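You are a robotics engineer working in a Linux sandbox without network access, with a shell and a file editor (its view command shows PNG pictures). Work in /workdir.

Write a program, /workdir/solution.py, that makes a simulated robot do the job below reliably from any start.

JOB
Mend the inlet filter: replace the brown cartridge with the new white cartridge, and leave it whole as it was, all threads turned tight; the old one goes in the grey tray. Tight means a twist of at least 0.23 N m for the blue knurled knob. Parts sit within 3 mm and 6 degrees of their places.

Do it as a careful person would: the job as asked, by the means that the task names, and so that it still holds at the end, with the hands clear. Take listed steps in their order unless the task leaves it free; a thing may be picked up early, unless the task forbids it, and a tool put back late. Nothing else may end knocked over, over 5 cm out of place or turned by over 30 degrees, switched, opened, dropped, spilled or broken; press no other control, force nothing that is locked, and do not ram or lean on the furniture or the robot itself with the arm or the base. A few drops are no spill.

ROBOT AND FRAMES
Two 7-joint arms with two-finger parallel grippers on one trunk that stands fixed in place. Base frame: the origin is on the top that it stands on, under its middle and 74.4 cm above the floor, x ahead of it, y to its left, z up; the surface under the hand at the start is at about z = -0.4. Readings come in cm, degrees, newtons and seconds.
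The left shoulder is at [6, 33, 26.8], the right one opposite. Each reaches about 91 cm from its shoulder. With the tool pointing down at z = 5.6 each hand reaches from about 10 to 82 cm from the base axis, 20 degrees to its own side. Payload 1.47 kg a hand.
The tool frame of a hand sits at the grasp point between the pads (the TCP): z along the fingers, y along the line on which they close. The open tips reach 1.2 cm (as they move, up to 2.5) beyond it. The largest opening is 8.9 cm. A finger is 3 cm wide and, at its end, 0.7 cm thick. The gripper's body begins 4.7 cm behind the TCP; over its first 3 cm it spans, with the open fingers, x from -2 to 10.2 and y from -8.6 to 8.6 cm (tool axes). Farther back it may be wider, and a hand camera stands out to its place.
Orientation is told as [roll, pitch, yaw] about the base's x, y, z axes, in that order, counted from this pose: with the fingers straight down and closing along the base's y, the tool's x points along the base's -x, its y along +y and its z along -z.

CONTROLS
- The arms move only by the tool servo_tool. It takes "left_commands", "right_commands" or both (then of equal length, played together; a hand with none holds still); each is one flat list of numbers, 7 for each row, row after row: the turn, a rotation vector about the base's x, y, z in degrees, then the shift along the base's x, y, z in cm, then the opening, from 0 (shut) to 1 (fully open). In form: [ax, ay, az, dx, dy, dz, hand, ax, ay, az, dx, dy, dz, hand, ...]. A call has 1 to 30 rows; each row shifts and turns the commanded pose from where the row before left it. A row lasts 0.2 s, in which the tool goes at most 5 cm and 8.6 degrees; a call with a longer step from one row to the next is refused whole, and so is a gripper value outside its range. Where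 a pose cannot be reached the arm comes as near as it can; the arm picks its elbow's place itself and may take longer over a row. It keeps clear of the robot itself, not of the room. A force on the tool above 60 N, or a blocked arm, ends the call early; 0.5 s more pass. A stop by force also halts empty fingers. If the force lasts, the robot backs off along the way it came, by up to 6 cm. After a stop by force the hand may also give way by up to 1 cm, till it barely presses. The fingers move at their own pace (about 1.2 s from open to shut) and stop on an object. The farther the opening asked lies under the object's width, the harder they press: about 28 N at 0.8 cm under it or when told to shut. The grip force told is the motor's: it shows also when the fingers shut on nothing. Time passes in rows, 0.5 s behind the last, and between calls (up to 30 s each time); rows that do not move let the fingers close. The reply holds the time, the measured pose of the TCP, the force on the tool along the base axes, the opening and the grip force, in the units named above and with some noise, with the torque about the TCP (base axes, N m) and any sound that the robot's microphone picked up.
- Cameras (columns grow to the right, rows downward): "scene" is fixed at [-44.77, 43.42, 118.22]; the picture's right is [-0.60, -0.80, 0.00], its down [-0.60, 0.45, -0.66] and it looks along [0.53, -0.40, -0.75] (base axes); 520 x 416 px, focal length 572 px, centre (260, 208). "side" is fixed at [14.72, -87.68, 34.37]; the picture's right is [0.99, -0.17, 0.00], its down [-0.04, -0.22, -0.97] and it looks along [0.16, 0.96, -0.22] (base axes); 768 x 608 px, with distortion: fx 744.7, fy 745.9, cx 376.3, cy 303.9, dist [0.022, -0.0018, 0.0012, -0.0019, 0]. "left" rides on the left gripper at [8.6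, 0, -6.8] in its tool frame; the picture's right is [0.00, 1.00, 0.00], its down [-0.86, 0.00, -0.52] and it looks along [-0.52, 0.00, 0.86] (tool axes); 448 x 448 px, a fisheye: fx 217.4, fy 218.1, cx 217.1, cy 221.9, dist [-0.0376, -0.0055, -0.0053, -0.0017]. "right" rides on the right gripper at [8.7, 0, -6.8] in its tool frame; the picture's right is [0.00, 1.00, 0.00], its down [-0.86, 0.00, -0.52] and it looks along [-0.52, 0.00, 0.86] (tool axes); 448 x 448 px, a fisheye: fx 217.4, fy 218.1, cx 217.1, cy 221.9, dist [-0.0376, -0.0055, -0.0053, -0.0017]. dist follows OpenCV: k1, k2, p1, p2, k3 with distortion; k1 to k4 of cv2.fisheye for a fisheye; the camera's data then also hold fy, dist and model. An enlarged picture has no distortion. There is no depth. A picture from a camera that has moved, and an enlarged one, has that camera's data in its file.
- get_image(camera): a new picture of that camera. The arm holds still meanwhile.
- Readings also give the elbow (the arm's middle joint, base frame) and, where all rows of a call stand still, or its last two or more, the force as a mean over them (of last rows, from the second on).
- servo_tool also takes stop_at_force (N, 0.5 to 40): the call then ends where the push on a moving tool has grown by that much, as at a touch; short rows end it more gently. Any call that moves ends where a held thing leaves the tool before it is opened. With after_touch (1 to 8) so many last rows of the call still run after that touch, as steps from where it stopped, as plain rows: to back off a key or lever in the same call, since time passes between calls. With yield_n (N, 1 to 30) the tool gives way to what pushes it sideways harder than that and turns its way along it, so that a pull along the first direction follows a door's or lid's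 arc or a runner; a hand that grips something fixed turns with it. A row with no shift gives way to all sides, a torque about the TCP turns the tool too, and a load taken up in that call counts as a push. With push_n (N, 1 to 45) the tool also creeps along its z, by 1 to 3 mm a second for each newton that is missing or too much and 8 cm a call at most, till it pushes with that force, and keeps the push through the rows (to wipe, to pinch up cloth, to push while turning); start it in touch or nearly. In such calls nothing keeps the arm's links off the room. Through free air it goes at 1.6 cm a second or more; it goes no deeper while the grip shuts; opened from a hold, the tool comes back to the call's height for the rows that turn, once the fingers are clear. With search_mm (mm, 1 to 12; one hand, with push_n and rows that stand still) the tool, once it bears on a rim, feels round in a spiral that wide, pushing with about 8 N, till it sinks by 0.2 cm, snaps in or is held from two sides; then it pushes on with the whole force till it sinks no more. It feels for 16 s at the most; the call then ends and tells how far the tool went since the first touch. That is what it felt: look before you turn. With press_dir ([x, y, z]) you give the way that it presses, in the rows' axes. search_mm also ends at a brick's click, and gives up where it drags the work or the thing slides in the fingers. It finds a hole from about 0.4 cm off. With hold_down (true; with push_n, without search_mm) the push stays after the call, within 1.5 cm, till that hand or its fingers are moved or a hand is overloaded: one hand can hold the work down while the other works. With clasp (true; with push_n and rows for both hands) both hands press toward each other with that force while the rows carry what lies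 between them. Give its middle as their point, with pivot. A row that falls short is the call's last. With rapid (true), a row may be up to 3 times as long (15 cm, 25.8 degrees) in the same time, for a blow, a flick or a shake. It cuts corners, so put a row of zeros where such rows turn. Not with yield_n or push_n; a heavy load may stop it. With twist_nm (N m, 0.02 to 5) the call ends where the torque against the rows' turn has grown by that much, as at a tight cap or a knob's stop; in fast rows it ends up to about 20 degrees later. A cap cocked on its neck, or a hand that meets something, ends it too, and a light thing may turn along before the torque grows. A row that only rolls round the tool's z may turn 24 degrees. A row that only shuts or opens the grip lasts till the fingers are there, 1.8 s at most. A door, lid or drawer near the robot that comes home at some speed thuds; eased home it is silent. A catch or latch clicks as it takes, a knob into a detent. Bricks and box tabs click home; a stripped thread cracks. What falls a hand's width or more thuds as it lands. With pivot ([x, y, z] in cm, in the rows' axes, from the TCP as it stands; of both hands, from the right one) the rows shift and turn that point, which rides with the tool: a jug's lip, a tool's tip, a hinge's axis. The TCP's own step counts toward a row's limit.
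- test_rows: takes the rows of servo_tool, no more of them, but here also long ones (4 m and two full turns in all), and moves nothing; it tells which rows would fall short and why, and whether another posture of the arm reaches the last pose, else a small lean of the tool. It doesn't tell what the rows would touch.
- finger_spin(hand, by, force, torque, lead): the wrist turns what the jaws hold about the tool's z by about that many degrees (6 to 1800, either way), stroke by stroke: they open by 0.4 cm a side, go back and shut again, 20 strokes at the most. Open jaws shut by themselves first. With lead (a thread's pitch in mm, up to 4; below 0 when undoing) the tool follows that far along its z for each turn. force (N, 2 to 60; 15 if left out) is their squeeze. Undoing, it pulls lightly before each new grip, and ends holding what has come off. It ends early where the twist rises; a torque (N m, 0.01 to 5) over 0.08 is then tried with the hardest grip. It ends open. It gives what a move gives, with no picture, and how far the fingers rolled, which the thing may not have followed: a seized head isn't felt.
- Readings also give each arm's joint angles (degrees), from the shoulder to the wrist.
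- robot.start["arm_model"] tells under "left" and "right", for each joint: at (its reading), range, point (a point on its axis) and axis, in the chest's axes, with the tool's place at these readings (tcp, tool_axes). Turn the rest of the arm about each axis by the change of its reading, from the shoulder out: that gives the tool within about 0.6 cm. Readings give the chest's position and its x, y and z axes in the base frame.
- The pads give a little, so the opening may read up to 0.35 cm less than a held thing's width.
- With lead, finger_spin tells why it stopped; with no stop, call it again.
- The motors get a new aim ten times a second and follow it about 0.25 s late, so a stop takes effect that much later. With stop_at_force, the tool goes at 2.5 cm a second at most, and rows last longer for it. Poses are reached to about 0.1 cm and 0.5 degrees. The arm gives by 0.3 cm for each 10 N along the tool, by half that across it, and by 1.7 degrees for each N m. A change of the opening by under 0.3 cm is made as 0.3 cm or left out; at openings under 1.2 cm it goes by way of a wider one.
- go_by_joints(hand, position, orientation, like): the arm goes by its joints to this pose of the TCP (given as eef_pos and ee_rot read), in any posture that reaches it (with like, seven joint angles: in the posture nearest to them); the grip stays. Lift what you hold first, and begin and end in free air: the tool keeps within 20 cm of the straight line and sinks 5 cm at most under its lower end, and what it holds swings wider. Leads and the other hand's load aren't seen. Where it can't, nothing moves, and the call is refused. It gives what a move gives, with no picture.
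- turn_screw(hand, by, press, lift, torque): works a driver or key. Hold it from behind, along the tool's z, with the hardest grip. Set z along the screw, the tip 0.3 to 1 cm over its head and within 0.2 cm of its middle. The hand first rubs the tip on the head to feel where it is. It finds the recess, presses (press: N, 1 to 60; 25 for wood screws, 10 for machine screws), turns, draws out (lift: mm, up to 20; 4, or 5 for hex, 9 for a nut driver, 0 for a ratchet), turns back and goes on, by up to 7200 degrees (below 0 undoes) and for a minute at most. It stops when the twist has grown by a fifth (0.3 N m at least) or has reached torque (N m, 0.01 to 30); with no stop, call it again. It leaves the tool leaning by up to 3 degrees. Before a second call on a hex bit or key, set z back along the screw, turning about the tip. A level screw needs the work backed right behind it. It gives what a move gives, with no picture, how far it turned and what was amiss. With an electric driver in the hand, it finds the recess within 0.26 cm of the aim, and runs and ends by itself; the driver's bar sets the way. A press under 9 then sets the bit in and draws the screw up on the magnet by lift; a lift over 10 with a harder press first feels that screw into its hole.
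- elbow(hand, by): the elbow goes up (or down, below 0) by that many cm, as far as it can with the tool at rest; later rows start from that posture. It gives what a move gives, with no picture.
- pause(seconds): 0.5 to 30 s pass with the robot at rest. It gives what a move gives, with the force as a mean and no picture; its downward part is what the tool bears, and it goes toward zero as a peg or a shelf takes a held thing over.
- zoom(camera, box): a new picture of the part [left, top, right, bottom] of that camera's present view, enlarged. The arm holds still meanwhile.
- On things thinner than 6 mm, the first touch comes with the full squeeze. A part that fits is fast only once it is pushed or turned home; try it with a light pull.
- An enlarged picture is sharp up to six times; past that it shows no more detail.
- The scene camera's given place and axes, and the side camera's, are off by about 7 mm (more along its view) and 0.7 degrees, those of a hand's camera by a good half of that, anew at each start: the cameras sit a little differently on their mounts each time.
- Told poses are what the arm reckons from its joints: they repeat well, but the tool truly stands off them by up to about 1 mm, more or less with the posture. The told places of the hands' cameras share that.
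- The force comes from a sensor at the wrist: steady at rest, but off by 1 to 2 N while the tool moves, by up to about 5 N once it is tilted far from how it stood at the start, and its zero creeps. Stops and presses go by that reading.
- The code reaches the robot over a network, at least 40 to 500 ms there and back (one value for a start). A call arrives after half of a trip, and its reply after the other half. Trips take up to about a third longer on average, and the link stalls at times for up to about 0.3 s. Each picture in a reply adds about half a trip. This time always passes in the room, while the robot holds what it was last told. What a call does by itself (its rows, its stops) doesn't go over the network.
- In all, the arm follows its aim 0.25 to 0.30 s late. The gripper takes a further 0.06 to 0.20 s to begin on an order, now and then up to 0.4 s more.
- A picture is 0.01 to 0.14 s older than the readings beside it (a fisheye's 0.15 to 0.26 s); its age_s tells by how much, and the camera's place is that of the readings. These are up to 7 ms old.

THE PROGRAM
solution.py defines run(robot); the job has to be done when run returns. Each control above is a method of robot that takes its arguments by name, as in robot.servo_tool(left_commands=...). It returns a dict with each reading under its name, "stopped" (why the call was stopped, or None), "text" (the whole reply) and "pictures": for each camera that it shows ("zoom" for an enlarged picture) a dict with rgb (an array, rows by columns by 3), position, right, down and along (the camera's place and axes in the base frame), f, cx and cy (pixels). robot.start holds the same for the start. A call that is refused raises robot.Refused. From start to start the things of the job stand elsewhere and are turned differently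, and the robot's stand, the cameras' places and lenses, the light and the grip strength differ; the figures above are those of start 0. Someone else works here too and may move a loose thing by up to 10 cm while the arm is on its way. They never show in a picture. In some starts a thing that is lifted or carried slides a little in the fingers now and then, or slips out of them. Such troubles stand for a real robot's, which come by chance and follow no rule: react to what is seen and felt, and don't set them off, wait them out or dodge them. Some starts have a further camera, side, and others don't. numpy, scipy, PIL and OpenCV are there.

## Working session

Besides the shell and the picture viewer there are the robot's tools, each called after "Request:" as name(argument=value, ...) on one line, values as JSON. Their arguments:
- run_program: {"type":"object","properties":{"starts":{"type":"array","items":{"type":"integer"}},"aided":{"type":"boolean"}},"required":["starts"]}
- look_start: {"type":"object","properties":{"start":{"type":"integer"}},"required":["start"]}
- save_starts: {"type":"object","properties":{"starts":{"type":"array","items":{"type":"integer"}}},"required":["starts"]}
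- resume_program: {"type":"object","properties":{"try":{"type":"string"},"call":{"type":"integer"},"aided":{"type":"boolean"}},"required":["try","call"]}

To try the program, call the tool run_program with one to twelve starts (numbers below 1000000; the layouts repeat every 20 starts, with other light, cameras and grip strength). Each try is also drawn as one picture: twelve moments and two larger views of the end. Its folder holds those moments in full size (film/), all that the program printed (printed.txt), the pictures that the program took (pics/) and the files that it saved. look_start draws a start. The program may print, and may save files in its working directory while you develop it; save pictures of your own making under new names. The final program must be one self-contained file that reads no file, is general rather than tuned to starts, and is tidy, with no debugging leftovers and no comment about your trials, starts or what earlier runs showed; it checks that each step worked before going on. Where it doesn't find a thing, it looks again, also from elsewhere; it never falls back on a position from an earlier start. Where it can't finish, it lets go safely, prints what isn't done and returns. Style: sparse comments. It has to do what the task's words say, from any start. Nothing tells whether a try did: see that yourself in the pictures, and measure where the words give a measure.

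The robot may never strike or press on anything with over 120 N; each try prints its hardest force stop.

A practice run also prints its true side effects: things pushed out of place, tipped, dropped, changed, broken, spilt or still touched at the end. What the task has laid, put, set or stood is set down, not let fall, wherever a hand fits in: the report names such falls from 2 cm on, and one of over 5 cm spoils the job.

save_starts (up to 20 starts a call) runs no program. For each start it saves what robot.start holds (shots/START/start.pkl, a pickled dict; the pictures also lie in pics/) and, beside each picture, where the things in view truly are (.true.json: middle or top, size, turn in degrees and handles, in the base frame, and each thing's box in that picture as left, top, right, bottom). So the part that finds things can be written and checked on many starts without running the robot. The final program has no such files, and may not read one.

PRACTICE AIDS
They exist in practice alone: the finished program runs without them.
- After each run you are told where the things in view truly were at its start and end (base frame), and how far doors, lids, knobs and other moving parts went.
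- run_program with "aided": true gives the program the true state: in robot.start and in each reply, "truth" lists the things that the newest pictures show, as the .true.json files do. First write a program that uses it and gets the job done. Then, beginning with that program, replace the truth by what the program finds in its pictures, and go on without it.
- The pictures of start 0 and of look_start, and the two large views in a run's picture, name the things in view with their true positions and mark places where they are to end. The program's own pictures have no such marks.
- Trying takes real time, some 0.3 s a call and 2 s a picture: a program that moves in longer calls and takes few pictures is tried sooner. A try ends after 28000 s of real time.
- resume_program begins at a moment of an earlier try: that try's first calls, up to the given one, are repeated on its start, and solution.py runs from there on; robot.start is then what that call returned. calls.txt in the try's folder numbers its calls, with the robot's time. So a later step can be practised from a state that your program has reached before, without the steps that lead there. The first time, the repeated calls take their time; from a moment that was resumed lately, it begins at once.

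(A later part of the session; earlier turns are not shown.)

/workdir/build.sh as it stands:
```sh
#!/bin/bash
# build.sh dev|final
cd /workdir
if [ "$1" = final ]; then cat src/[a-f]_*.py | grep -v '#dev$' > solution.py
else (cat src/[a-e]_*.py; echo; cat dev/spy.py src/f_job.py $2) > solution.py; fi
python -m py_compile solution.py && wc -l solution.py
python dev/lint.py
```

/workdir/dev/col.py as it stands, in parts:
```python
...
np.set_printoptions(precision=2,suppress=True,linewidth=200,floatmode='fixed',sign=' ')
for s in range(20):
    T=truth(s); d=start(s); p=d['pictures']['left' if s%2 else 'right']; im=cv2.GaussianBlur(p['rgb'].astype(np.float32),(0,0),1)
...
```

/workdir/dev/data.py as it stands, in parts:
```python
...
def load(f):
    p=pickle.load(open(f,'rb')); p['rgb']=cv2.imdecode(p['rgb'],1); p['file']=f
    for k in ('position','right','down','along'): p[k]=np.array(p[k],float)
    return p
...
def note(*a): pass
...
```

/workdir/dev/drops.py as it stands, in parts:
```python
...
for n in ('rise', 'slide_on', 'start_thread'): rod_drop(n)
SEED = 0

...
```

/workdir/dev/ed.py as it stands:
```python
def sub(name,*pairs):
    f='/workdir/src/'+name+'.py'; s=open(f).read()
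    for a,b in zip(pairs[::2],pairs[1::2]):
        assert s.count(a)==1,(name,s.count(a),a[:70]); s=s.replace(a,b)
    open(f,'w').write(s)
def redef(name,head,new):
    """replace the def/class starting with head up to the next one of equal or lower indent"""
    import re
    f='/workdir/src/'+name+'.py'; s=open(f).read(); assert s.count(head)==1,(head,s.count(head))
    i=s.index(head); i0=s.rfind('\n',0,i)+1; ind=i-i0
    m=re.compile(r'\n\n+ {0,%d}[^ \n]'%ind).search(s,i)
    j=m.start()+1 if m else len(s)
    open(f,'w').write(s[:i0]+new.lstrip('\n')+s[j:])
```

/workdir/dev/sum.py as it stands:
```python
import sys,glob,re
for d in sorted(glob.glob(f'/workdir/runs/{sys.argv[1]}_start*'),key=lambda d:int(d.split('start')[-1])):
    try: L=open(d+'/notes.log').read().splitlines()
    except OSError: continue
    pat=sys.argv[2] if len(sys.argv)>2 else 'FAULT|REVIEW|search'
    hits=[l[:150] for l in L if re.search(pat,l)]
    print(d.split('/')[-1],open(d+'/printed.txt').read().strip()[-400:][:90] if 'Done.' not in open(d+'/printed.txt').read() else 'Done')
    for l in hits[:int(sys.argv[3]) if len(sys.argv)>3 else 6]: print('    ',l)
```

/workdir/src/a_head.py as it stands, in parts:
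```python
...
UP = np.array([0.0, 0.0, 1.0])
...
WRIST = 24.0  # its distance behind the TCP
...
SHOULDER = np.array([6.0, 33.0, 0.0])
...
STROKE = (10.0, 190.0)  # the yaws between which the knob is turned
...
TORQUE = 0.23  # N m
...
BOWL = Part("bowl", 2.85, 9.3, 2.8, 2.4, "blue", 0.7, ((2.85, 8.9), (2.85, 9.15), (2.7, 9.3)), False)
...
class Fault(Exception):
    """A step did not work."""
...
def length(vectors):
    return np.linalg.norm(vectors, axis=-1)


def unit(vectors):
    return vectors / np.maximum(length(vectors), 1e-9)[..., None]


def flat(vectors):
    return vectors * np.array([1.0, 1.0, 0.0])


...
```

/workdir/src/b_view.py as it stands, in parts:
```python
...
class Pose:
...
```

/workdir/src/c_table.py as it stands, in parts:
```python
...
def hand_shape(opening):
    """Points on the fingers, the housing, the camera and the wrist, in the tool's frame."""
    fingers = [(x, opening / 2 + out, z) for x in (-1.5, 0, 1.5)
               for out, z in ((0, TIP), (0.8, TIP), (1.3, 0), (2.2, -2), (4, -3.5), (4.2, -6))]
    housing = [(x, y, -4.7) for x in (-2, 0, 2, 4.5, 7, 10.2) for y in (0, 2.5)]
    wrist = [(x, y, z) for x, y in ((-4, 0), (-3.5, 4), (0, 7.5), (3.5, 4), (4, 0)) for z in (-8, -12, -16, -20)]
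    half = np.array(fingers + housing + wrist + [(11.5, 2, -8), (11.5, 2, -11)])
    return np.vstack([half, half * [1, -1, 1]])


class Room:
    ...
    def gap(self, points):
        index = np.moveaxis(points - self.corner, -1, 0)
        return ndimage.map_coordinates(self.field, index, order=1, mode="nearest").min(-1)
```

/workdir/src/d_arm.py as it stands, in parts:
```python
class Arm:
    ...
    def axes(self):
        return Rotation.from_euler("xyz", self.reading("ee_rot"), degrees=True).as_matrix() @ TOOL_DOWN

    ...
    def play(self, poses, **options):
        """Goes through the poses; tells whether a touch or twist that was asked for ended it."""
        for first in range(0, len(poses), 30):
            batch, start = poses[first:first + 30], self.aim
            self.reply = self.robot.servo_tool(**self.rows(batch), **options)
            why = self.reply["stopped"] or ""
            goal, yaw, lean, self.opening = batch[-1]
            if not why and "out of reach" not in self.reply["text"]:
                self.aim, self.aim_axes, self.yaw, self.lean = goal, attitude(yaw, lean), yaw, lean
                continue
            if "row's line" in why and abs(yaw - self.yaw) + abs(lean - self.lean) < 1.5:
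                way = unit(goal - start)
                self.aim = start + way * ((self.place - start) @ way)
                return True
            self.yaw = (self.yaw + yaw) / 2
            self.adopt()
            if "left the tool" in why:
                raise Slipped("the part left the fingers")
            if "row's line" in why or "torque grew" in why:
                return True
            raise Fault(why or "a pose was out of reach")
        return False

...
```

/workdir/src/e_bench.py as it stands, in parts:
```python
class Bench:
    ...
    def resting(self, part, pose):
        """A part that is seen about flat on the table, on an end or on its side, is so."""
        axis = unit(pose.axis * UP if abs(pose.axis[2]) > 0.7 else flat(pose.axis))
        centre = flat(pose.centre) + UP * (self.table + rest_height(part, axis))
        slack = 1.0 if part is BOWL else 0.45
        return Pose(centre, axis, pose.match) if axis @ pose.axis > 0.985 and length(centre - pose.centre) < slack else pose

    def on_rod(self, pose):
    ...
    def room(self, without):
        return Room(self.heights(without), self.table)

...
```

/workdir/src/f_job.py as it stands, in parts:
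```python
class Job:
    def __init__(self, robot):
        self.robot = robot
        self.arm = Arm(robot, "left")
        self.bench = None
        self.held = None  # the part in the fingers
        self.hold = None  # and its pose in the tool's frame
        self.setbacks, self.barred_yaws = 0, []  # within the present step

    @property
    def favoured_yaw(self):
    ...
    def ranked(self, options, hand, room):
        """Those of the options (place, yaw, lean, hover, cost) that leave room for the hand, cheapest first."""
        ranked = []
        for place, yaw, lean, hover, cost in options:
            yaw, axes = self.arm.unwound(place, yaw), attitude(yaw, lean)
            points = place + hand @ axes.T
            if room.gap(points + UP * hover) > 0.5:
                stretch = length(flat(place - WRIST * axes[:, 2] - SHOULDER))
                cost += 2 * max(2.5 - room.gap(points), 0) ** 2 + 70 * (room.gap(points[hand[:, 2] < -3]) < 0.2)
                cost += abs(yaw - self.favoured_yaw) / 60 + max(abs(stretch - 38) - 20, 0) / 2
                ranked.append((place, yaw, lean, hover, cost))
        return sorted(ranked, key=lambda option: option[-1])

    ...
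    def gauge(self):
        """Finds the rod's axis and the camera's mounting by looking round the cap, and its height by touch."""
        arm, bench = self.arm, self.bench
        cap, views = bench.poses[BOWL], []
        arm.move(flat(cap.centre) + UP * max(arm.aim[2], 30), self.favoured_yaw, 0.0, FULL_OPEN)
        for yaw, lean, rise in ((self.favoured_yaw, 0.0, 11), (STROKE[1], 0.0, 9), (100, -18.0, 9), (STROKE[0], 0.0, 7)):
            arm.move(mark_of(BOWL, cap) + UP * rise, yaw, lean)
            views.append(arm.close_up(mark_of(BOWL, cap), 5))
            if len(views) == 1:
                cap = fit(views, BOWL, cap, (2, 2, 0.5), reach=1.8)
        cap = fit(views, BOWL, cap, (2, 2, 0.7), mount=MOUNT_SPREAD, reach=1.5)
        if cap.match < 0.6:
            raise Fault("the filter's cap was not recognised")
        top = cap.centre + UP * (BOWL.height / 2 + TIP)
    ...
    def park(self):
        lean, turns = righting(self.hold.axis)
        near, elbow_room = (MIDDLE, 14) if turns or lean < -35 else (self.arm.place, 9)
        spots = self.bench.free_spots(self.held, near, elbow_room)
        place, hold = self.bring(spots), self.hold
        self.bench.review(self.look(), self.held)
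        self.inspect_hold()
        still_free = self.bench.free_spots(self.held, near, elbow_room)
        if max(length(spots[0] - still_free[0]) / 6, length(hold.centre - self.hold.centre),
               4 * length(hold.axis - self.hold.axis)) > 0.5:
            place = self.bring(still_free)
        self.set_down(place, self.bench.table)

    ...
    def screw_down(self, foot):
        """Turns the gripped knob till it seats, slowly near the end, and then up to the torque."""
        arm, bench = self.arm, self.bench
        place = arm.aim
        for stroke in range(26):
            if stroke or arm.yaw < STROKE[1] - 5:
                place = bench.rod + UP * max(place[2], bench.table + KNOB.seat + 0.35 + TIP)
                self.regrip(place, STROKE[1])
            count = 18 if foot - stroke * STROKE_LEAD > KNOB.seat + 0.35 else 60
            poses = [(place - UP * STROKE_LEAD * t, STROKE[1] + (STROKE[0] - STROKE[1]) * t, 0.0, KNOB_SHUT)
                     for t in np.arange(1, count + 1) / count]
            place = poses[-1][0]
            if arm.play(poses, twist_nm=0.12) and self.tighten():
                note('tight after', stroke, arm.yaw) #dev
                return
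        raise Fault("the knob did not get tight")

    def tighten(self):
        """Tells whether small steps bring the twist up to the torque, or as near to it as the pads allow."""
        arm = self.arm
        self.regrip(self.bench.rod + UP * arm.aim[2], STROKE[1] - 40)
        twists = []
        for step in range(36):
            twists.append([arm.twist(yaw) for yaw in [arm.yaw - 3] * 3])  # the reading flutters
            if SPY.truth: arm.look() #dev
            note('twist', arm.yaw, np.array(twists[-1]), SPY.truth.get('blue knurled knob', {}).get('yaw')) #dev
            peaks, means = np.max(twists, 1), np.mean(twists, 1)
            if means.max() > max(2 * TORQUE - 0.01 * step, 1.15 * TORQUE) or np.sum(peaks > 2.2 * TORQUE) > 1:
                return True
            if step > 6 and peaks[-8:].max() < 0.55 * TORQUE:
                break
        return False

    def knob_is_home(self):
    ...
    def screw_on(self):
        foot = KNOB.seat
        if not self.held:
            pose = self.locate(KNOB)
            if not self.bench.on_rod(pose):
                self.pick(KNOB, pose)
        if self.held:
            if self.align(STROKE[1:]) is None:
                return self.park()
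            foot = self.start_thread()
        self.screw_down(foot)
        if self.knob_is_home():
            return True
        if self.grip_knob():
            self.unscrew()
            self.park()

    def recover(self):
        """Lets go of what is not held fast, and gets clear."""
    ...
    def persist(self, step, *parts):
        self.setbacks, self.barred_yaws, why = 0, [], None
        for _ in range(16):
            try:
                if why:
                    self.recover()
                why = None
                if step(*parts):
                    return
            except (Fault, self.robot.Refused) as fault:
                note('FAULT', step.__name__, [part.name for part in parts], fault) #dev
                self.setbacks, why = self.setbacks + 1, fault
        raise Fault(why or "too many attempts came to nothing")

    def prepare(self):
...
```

```bash
cd /workdir && cat > dev/moved.py <<'EOF'
import sys,glob,pickle
for d in sorted(glob.glob(f'/workdir/runs/{sys.argv[1]}_start*')):
    last={}
    for f in sorted(glob.glob(d+'/p*.pkl')):
        t=pickle.load(open(f,'rb'))['truth']
        for k in ('leaflet','grey tray'):
            if k in t:
                c=(t[k]['centre'],t[k]['yaw'])
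                if k in last and last[k][0]!=c: print(d.split('/')[-1],k,last[k][1],f.split('/')[-1],last[k][0],c)
                last[k]=(c,f.split('/')[-1])
EOF
python dev/moved.py 026; python dev/moved.py 024;python dev/moved.py 021; python dev/sum.py 026 'DROP|FAULT.*] [^l]|SLID|REVIEW|hover.* (28|18|-30|-72).0 |down.* -[0-9.]+ [-0-9.]+$' 30 | cut -c1-125
```

```text
026_start11 leaflet p125_zoom.pkl p133_left.pkl ([56.9, 18.6, 12.5], -77.0) ([57.2, 18.7, 12.5], -76.0)
024_start5 grey tray p192_zoom.pkl p204_left.pkl ([24.1, -13.7, 1.3], -94.0) ([24.2, -13.7, 1.3], -94.0)
024_start5 grey tray p232_zoom.pkl p240_left.pkl ([24.2, -13.7, 1.3], -94.0) ([24.1, -13.6, 1.3], -94.0)
024_start5 grey tray p244_zoom.pkl p253_left.pkl ([24.1, -13.6, 1.3], -94.0) ([24.2, -13.7, 1.3], -94.0)
024_start5 grey tray p257_zoom.pkl p265_left.pkl ([24.2, -13.7, 1.3], -94.0) ([24.2, -13.7, 1.3], -95.0)
024_start5 grey tray p269_zoom.pkl p277_left.pkl ([24.2, -13.7, 1.3], -95.0) ([24.2, -13.6, 1.3], -95.0)
024_start5 grey tray p305_zoom.pkl p314_left.pkl ([24.2, -13.6, 1.3], -95.0) ([24.2, -13.7, 1.3], -95.0)
024_start5 grey tray p330_zoom.pkl p338_left.pkl ([24.2, -13.7, 1.3], -95.0) ([24.2, -13.6, 1.3], -95.0)
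024_start5 grey tray p354_zoom.pkl p362_left.pkl ([24.2, -13.6, 1.3], -95.0) ([24.1, -13.6, 1.3], -95.0)
024_start7 leaflet p021_zoom.pkl p088_left.pkl ([44.7, 27.5, 12.5], -83.0) ([44.8, 27.5, 12.5], -83.0)
021_start105 grey tray p171_left.pkl p177_left.pkl ([24.1, -13.7, 1.3], -94.0) ([24.2, -13.7, 1.3], -94.0)
021_start107 grey tray p166_left.pkl p172_left.pkl ([17.0, -14.9, 0.8], -97.0) ([17.0, -15.0, 0.8], -97.0)
026_start5 Done
     85 DROP rod rise knob
     108 DROP knob True 0.0 [20.21 16.66 -0.26]
     114 REVIEW knob [20.22 16.63 15.34] [17.47 16.11  0.64] 1.0 ([20.2, 16.6, 15.4], 0)
     119 hover knob 15.0 28.0 [ 0.07 -0.06  0.  ] 0.99
     129 down knob [20.08 -0.87  2.58] -60.0 -62.2 0.05
     137 hover knob -59.35 28.0 [ 0.05 -0.01  0.  ] 0.97
     158 held knob [-0.06  0.01  0.1 ] 8.02 0.9 [-0.38  0.01  1.64] 0.69 ([19.0, 0.9, 6.1], 0) SLID
     182 down knob [16.78  4.21  2.37] -45.0 -53.81 0.12
     266 DROP brown cartridge True 0.0 [24.84 23.54 -0.26]
     272 REVIEW brown cartridge [24.92 23.52 16.07] [30.46 26.16  1.54] 1.0 ([30.4, 26.2, 1.6], 180)
     276 hover brown cartridge 15.0 -30.0 [-0.03 -0.02  0.  ] 0.97
     278 FAULT clear_rod [] the fingers met something
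     288 hover brown cartridge 0.0 -30.0 [0.05 0.03 0.  ] 0.97
     290 FAULT clear_rod [] the fingers met something
     297 REVIEW bowl [33.97 26.9   4.39] [35.66 26.92  4.39] 1.0 ([35.7, 26.8, 4.5], 0)
     395 FAULT put_on ['orange ring'] the orange ring is no longer where it was
     401 REVIEW orange ring [32.07  9.99  0.59] [33.61 19.72  0.59] 1.0 ([33.5, 19.6, 0.7], 0)
     437 DROP bowl False -40.0 [33.   31.   -0.26]
     459 hover bowl 271.27 28.0 [-0.04  0.07  0.  ] 0.99
     469 down bowl [25.05  1.55  8.65] 150.0 -62.0 0.03
026_start7 Done
     80 DROP rod rise knob
026_start10 Done
     104 DROP bowl False -40.0 [34.  -1.  -0.1]
     110 REVIEW knob [37.17  9.01  0.8 ] [37.34 12.27  0.8 ] 1.0 ([37.3, 12.1, 0.8], 0)
     145 hover bowl 240.61 28.0 [-0.03  0.06  0.  ] 0.96
     155 down bowl [31.94 -4.72  8.73] 165.0 -61.8 0.12
     218 DROP brown cartridge False -60.0 [18.  -3.  -0.1]
     246 hover brown cartridge 134.95 28.0 [ 0.04 -0.03  0.  ] 1.0
     258 down brown cartridge [17.   -5.08  2.44] 270.0 -62.0 0.07
     302 DROP white cartridge False -60.0 [16.   6.  -0.1]
026_start11 Done
     87 DROP knob False -65.0 [35.   11.   -0.89]
     99 hover knob 135.0 28.0 [ 0.18 -0.16  0.  ] 0.96
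     109 down knob [27.9  -2.56  1.97] 195.0 -62.1 0.11
     117 hover knob 195.48 28.0 [ 0.07 -0.01  0.  ] 0.95
     125 held knob [-0.01  0.01  0.14] 9.44 1.0 [-0.24  0.02  1.72] 0.84 ([29.9, -2.1, 5.5], 2) SLID
     129 down knob [30.88 -1.14  1.76] 45.0 -52.48 0.14
     147 DROP bowl False -40.0 [34.   13.   -0.89]
     174 hover bowl 83.7 -72.0 [ 0.02 -0.01  0.  ] 0.7
     341 DROP rod slide_on orange ring
```

```bash
cd /workdir/dev && cat > e6.py <<'EOF'
from ed import *
sub('c_table','''    half = np.array(fingers + housing + wrist + [(11.5, 2, -8), (11.5, 2, -11)])
''','''    joint = [(x, y, z) for x, y in ((-6.5, 0), (-3, 6), (3, 6), (6.5, 0)) for z in (-25, -31)]
    half = np.array(fingers + housing + wrist + joint + [(11.5, 2, -8), (11.5, 2, -11)])
''')
sub('f_job','''                stretch = length(flat(place - WRIST * axes[:, 2] - SHOULDER))
                cost += 2 * max(2.5 - room.gap(points), 0) ** 2 + 70 * (room.gap(points[hand[:, 2] < -3]) < 0.2)
                cost += abs(yaw - self.favoured_yaw) / 60 + max(abs(stretch - 38) - 20, 0) / 2
''','''                wrist = place - WRIST * axes[:, 2]
                inward = flat(SHOULDER - wrist)
                forearm = wrist + np.outer([0, 6, 12, 18], unit(inward) + 0.35 * UP)
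                cramped = room.gap(points[hand[:, 2] < -3]) < 0.2 or lean < -40 and room.gap(forearm) < 9
                cost += 2 * max(2.5 - room.gap(points), 0) ** 2 + 70 * cramped
                cost += abs(yaw - self.favoured_yaw) / 60 + max(abs(length(inward) - 38) - 20, 0) / 2
''','4 * length(hold.axis','2 * length(hold.axis',
'''        """Turns the gripped knob till it seats, slowly near the end, and then up to the torque."""''',
'''        """Turns the gripped knob till it seats, slowly near the end; tells whether it then got tight."""''',
'''                return
        raise Fault("the knob did not get tight")
''','''                return True
        return False
''','range(26)','range(20)',
'''        self.screw_down(foot)
        if self.knob_is_home():
            return True
''','''        tight = self.screw_down(foot)
        if self.knob_is_home():
            if not tight:
                raise Fault("the knob did not get tight")
            return True
''','''np.sum(peaks > 2.2 * TORQUE) > 1:
                return True
''','''np.sum(peaks > 2.2 * TORQUE) > 1:
                print(f"The knob took a twist of {means.max():.2f} N m, {peaks.max():.2f} at the peak.")
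                return True
''','''            except (Fault, self.robot.Refused) as fault:
                note('FAULT', step.__name__, [part.name for part in parts], fault) #dev
                self.setbacks, why = self.setbacks + 1, fault
        raise Fault(why or "too many attempts came to nothing")
''','''            except (Fault, self.robot.Refused, ValueError) as fault:
                note('FAULT', step.__name__, [part.name for part in parts], fault, type(fault).__name__ * isinstance(fault, ValueError)) #dev
                self.setbacks, self.trouble = self.setbacks + 1, fault
                if self.setbacks > 8:
                    break
        raise Fault(self.trouble or "too many attempts came to nothing")
''','self.setbacks, self.barred_yaws, why = 0, [], None','self.setbacks, self.barred_yaws = 0, []',
'''                if why:
                    self.recover()
                why = None
''','''                if self.trouble:
                    self.recover()
                self.trouble = None
''','''  # within the present step
''','''  # within the present step
        self.trouble = None
''')
sub('e_bench','''        slack = 1.0 if part is BOWL else 0.45
        return Pose(centre, axis, pose.match) if axis @ pose.axis > 0.985 and length(centre - pose.centre) < slack else pose
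''','''        close = axis @ pose.axis > 0.985 and length(centre - pose.centre) < (1.0 if part is BOWL else 0.45)
        return Pose(centre, axis, pose.match) if close else pose
''')
sub('f_job','''        for yaw, lean, rise in ((self.favoured_yaw, 0.0, 11), (STROKE[1], 0.0, 9), (100, -18.0, 9), (STROKE[0], 0.0, 7)):''','''        for yaw, lean, rise in ((self.favoured_yaw, 0, 11), (STROKE[1], 0, 9), (100, -18, 9), (STROKE[0], 0, 7)):''')
EOF
python e6.py; sed -i 's/^SEED = 0/SEED = 1/' drops.py; cd ..; ./build.sh final && ./build.sh dev dev/drops.py
```

```text
1212 solution.py
unused ['run']
long []
1316 solution.py
```

Request:
run_program(starts=[200,201,202,206,214,215,218,219], aided=true)

```text
start 200: the program ran to its end; ended at 844 s after 742 calls; force stops 0; side effects: none; picture: runs/027_start200/film.png
truly, at the start (base frame, cm): white cartridge middle [13.1, -2.1, 1.4], turned -14.0 degrees; black carbon ring middle [20.9, 8.9, 7.9], turned -83.0 degrees; orange softener ring middle [20.9, 8.9, 9.9], turned -83.0 degrees; clear filter bowl middle [20.9, 8.9, 7.0], turned -83.0 degrees; blue knurled knob middle [20.9, 8.9, 12.6], turned 143.0 degrees; brown cartridge middle [20.9, 8.9, 4.9], turned -83.0 degrees; scrap top [26.7, -22.6, 0.0], turned -83.0 degrees; leaflet middle [55.5, 21.9, 12.8], turned -76.0 degrees; grey tray middle [26.7, -22.6, 1.1], turned -83.0 degrees
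truly, at the end (base frame, cm): 
Stopped, as there is no clear way. Not done: screw the knob tight; have the brown cartridge in the tray.

start 201: the program ran to its end; ended at 1240 s after 727 calls; force stops 0; side effects: none; picture: runs/027_start201/film.png
truly, at the start (base frame, cm): white cartridge middle [7.3, -7.4, 1.3], turned -131.0 degrees; black carbon ring middle [19.2, 5.8, 7.8], turned -84.0 degrees; orange softener ring middle [19.2, 5.8, 9.8], turned -84.0 degrees; clear filter bowl middle [19.2, 5.8, 6.9], turned -84.0 degrees; blue knurled knob middle [19.2, 5.8, 12.5], turned -84.0 degrees; brown cartridge middle [19.2, 5.8, 4.8], turned -84.0 degrees; scrap top [31.5, -17.0, -0.1], turned 159.0 degrees; leaflet middle [58.2, -1.3, 12.8], turned -84.0 degrees; grey tray middle [31.5, -17.0, 1.0], turned 159.0 degrees
truly, at the end (base frame, cm): white cartridge middle [19.3, 5.7, 4.8], turned 136.0 degrees; black carbon ring middle [19.3, 5.7, 7.8], turned -86.0 degrees; orange softener ring middle [19.3, 5.7, 9.8], turned -84.0 degrees; clear filter bowl middle [19.3, 5.7, 6.9], turned -142.0 degrees; blue knurled knob middle [19.2, 5.8, 12.5], turned 85.0 degrees; brown cartridge middle [32.0, -17.0, 1.7], turned -172.0 degrees; scrap top [31.5, -17.0, -0.1], turned 159.0 degrees; grey tray middle [31.5, -17.0, 1.0], turned 159.0 degrees; leaflet middle [58.2, -1.3, 12.8], turned -84.0 degrees
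The knob took a twist of 0.30 N m, 0.33 at the peak.
The knob took a twist of 0.56 N m, 0.65 at the peak.
Done.

start 202: the program ran to its end; ended at 273 s after 182 calls; force stops 0; side effects: none; picture: runs/027_start202/film.png
truly, at the start (base frame, cm): white cartridge middle [13.5, -2.9, 1.3], turned 114.0 degrees; black carbon ring middle [15.5, 14.6, 7.8], turned -87.0 degrees; orange softener ring middle [15.5, 14.6, 9.9], turned -87.0 degrees; clear filter bowl middle [15.5, 14.6, 7.0], turned -87.0 degrees; blue knurled knob middle [15.5, 14.6, 12.8], turned -149.0 degrees; brown cartridge middle [15.5, 14.6, 4.8], turned -87.0 degrees; scrap top [19.4, -17.3, -0.1], turned -87.0 degrees; leaflet middle [41.0, 24.6, 12.8], turned -106.0 degrees; grey tray middle [19.4, -17.3, 1.0], turned -87.0 degrees
truly, at the end (base frame, cm): white cartridge middle [13.5, -2.9, 1.3], turned 114.0 degrees; black carbon ring middle [15.5, 14.6, 7.8], turned -87.0 degrees; orange softener ring middle [15.5, 14.6, 9.9], turned -87.0 degrees; clear filter bowl middle [26.5, 21.6, 2.3], turned 2.0 degrees; blue knurled knob middle [22.0, 0.9, 0.4], turned -75.0 degrees; brown cartridge middle [15.5, 14.6, 4.8], turned -87.0 degrees; scrap top [19.4, -17.3, -0.1], turned -87.0 degrees; leaflet middle [41.0, 24.6, 12.8], turned -106.0 degrees; grey tray middle [19.4, -17.3, 1.0], turned -87.0 degrees
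Stopped, as there is no clear way. Not done: take off the bowl; take off the orange ring; take off the black ring; take out the brown cartridge; put on the white cartridge; put on the black ring; put on the orange ring; put on the bowl; screw the knob tight; have the brown cartridge in the tray.

start 206: the program ran to its end; ended at 587 s after 404 calls; force stops 0; side effects: none; picture: runs/027_start206/film.png
truly, at the start (base frame, cm): white cartridge middle [11.1, 16.8, 1.7], turned -143.0 degrees; black carbon ring middle [23.8, 12.1, 8.2], turned -89.0 degrees; orange softener ring middle [23.8, 12.1, 10.2], turned -89.0 degrees; clear filter bowl middle [23.8, 12.1, 7.3], turned -89.0 degrees; blue knurled knob middle [23.8, 12.1, 12.9], turned -89.0 degrees; brown cartridge middle [23.8, 12.1, 5.2], turned -89.0 degrees; scrap top [26.3, -19.9, 0.3], turned -89.0 degrees; leaflet middle [53.9, 8.9, 13.1], turned -75.0 degrees; grey tray middle [26.3, -19.9, 1.4], turned -89.0 degrees
truly, at the end (base frame, cm): white cartridge middle [11.1, 16.8, 1.7], turned -143.0 degrees; black carbon ring middle [23.8, 12.1, 8.2], turned -89.0 degrees; orange softener ring middle [23.8, 12.1, 10.2], turned -89.0 degrees; clear filter bowl middle [23.8, 12.1, 7.3], turned -89.0 degrees; blue knurled knob middle [31.1, -3.0, 1.7], turned 59.0 degrees; brown cartridge middle [23.8, 12.1, 5.2], turned -89.0 degrees; scrap top [26.3, -19.9, 0.3], turned -89.0 degrees; leaflet middle [53.9, 8.9, 13.1], turned -75.0 degrees; grey tray middle [26.3, -19.9, 1.4], turned -89.0 degrees
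Stopped, as too many attempts came to nothing. Not done: take off the knob; take off the bowl; take off the orange ring; take off the black ring; take out the brown cartridge; put on the white cartridge; put on the black ring; put on the orange ring; put on the bowl; screw the knob tight; have the brown cartridge in the tray.

start 214: the program ran to its end; ended at 761 s after 414 calls; force stops 0; side effects: none; picture: runs/027_start214/film.png
truly, at the start (base frame, cm): white cartridge middle [35.7, 1.0, 1.4], turned 103.0 degrees; black carbon ring middle [26.6, 7.1, 7.9], turned -97.0 degrees; orange softener ring middle [26.6, 7.1, 10.0], turned -97.0 degrees; clear filter bowl middle [26.6, 7.1, 7.1], turned -97.0 degrees; blue knurled knob middle [26.6, 7.1, 12.8], turned 77.0 degrees; brown cartridge middle [26.6, 7.1, 4.9], turned -97.0 degrees; scrap top [24.9, -24.9, 0.0], turned -97.0 degrees; grey tray middle [24.9, -24.9, 1.1], turned -97.0 degrees; leaflet middle [60.5, -5.9, 12.9], turned -114.0 degrees
truly, at the end (base frame, cm): 
The knob took a twist of 0.43 N m, 0.90 at the peak.
Done.

start 215: the program ran to its end; ended at 1165 s after 650 calls; force stops 0; side effects: none; picture: runs/027_start215/film.png
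truly, at the start (base frame, cm): white cartridge middle [11.9, 2.0, 1.3], turned -21.0 degrees; black carbon ring middle [24.2, 11.7, 7.8], turned -92.0 degrees; orange softener ring middle [24.2, 11.7, 9.8], turned -92.0 degrees; clear filter bowl middle [24.2, 11.7, 6.9], turned -92.0 degrees; blue knurled knob middle [24.2, 11.7, 12.5], turned -92.0 degrees; brown cartridge middle [24.2, 11.7, 4.8], turned -92.0 degrees; scrap top [33.8, -8.1, -0.1], turned 8.0 degrees; leaflet middle [59.0, 2.8, 12.7], turned -84.0 degrees; grey tray middle [33.8, -8.1, 1.0], turned 8.0 degrees
truly, at the end (base frame, cm): white cartridge middle [24.3, 11.7, 4.8], turned -24.0 degrees; black carbon ring middle [24.2, 11.7, 7.8], turned -107.0 degrees; orange softener ring middle [24.2, 11.6, 9.8], turned -31.0 degrees; clear filter bowl middle [24.2, 11.7, 6.9], turned -63.0 degrees; blue knurled knob middle [24.2, 11.7, 12.5], turned 79.0 degrees; brown cartridge middle [34.1, -8.0, 1.7], turned -154.0 degrees; scrap top [33.8, -8.1, -0.1], turned 8.0 degrees; grey tray middle [33.8, -8.1, 1.0], turned 8.0 degrees; leaflet middle [59.0, 2.8, 12.7], turned -84.0 degrees
The knob took a twist of 0.61 N m, 0.68 at the peak.
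Done.

start 218: the program ran to its end; ended at 929 s after 456 calls; force stops 0; side effects: none; picture: runs/027_start218/film.png
truly, at the start (base frame, cm): white cartridge middle [27.4, 0.7, 0.9], turned 148.0 degrees; black carbon ring middle [22.9, 12.1, 7.4], turned -94.0 degrees; orange softener ring middle [22.9, 12.1, 9.4], turned -94.0 degrees; clear filter bowl middle [22.9, 12.1, 6.5], turned -94.0 degrees; blue knurled knob middle [22.9, 12.1, 12.4], turned -159.0 degrees; brown cartridge middle [22.9, 12.1, 4.4], turned -94.0 degrees; scrap top [21.7, -12.9, -0.5], turned 77.0 degrees; leaflet middle [46.5, 15.4, 12.4], turned -86.0 degrees; grey tray middle [21.7, -12.9, 0.6], turned 77.0 degrees
truly, at the end (base frame, cm): 
The knob took a twist of 0.44 N m, 0.55 at the peak.
Done.

start 219: the program ran to its end; ended at 728 s after 413 calls; force stops 1, the hardest at 84 N; side effects: none; picture: runs/027_start219/film.png
truly, at the start (base frame, cm): white cartridge middle [23.4, -8.9, 0.8], turned -163.0 degrees; black carbon ring middle [23.1, 6.0, 7.3], turned -95.0 degrees; orange softener ring middle [23.1, 6.0, 9.4], turned -95.0 degrees; clear filter bowl middle [23.1, 6.0, 6.5], turned -95.0 degrees; blue knurled knob middle [23.1, 6.0, 12.0], turned -95.0 degrees; brown cartridge middle [23.1, 6.0, 4.3], turned -95.0 degrees; scrap top [22.5, -26.0, -0.6], turned -95.0 degrees; leaflet middle [48.1, -6.2, 12.3], turned -114.0 degrees; grey tray middle [22.5, -26.0, 0.5], turned -95.0 degrees
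truly, at the end (base frame, cm): white cartridge middle [23.1, 6.0, 4.3], turned -148.0 degrees; black carbon ring middle [23.1, 6.0, 7.3], turned 101.0 degrees; orange softener ring middle [23.2, 6.0, 9.4], turned -142.0 degrees; clear filter bowl middle [23.2, 6.0, 6.5], turned -95.0 degrees; blue knurled knob middle [23.1, 6.0, 12.0], turned 114.0 degrees; brown cartridge middle [23.1, -26.0, 1.2], turned -36.0 degrees; scrap top [22.5, -26.1, -0.6], turned -95.0 degrees; leaflet middle [48.1, -6.2, 12.3], turned -114.0 degrees
The knob took a twist of 0.47 N m, 0.67 at the peak.
Done.
```

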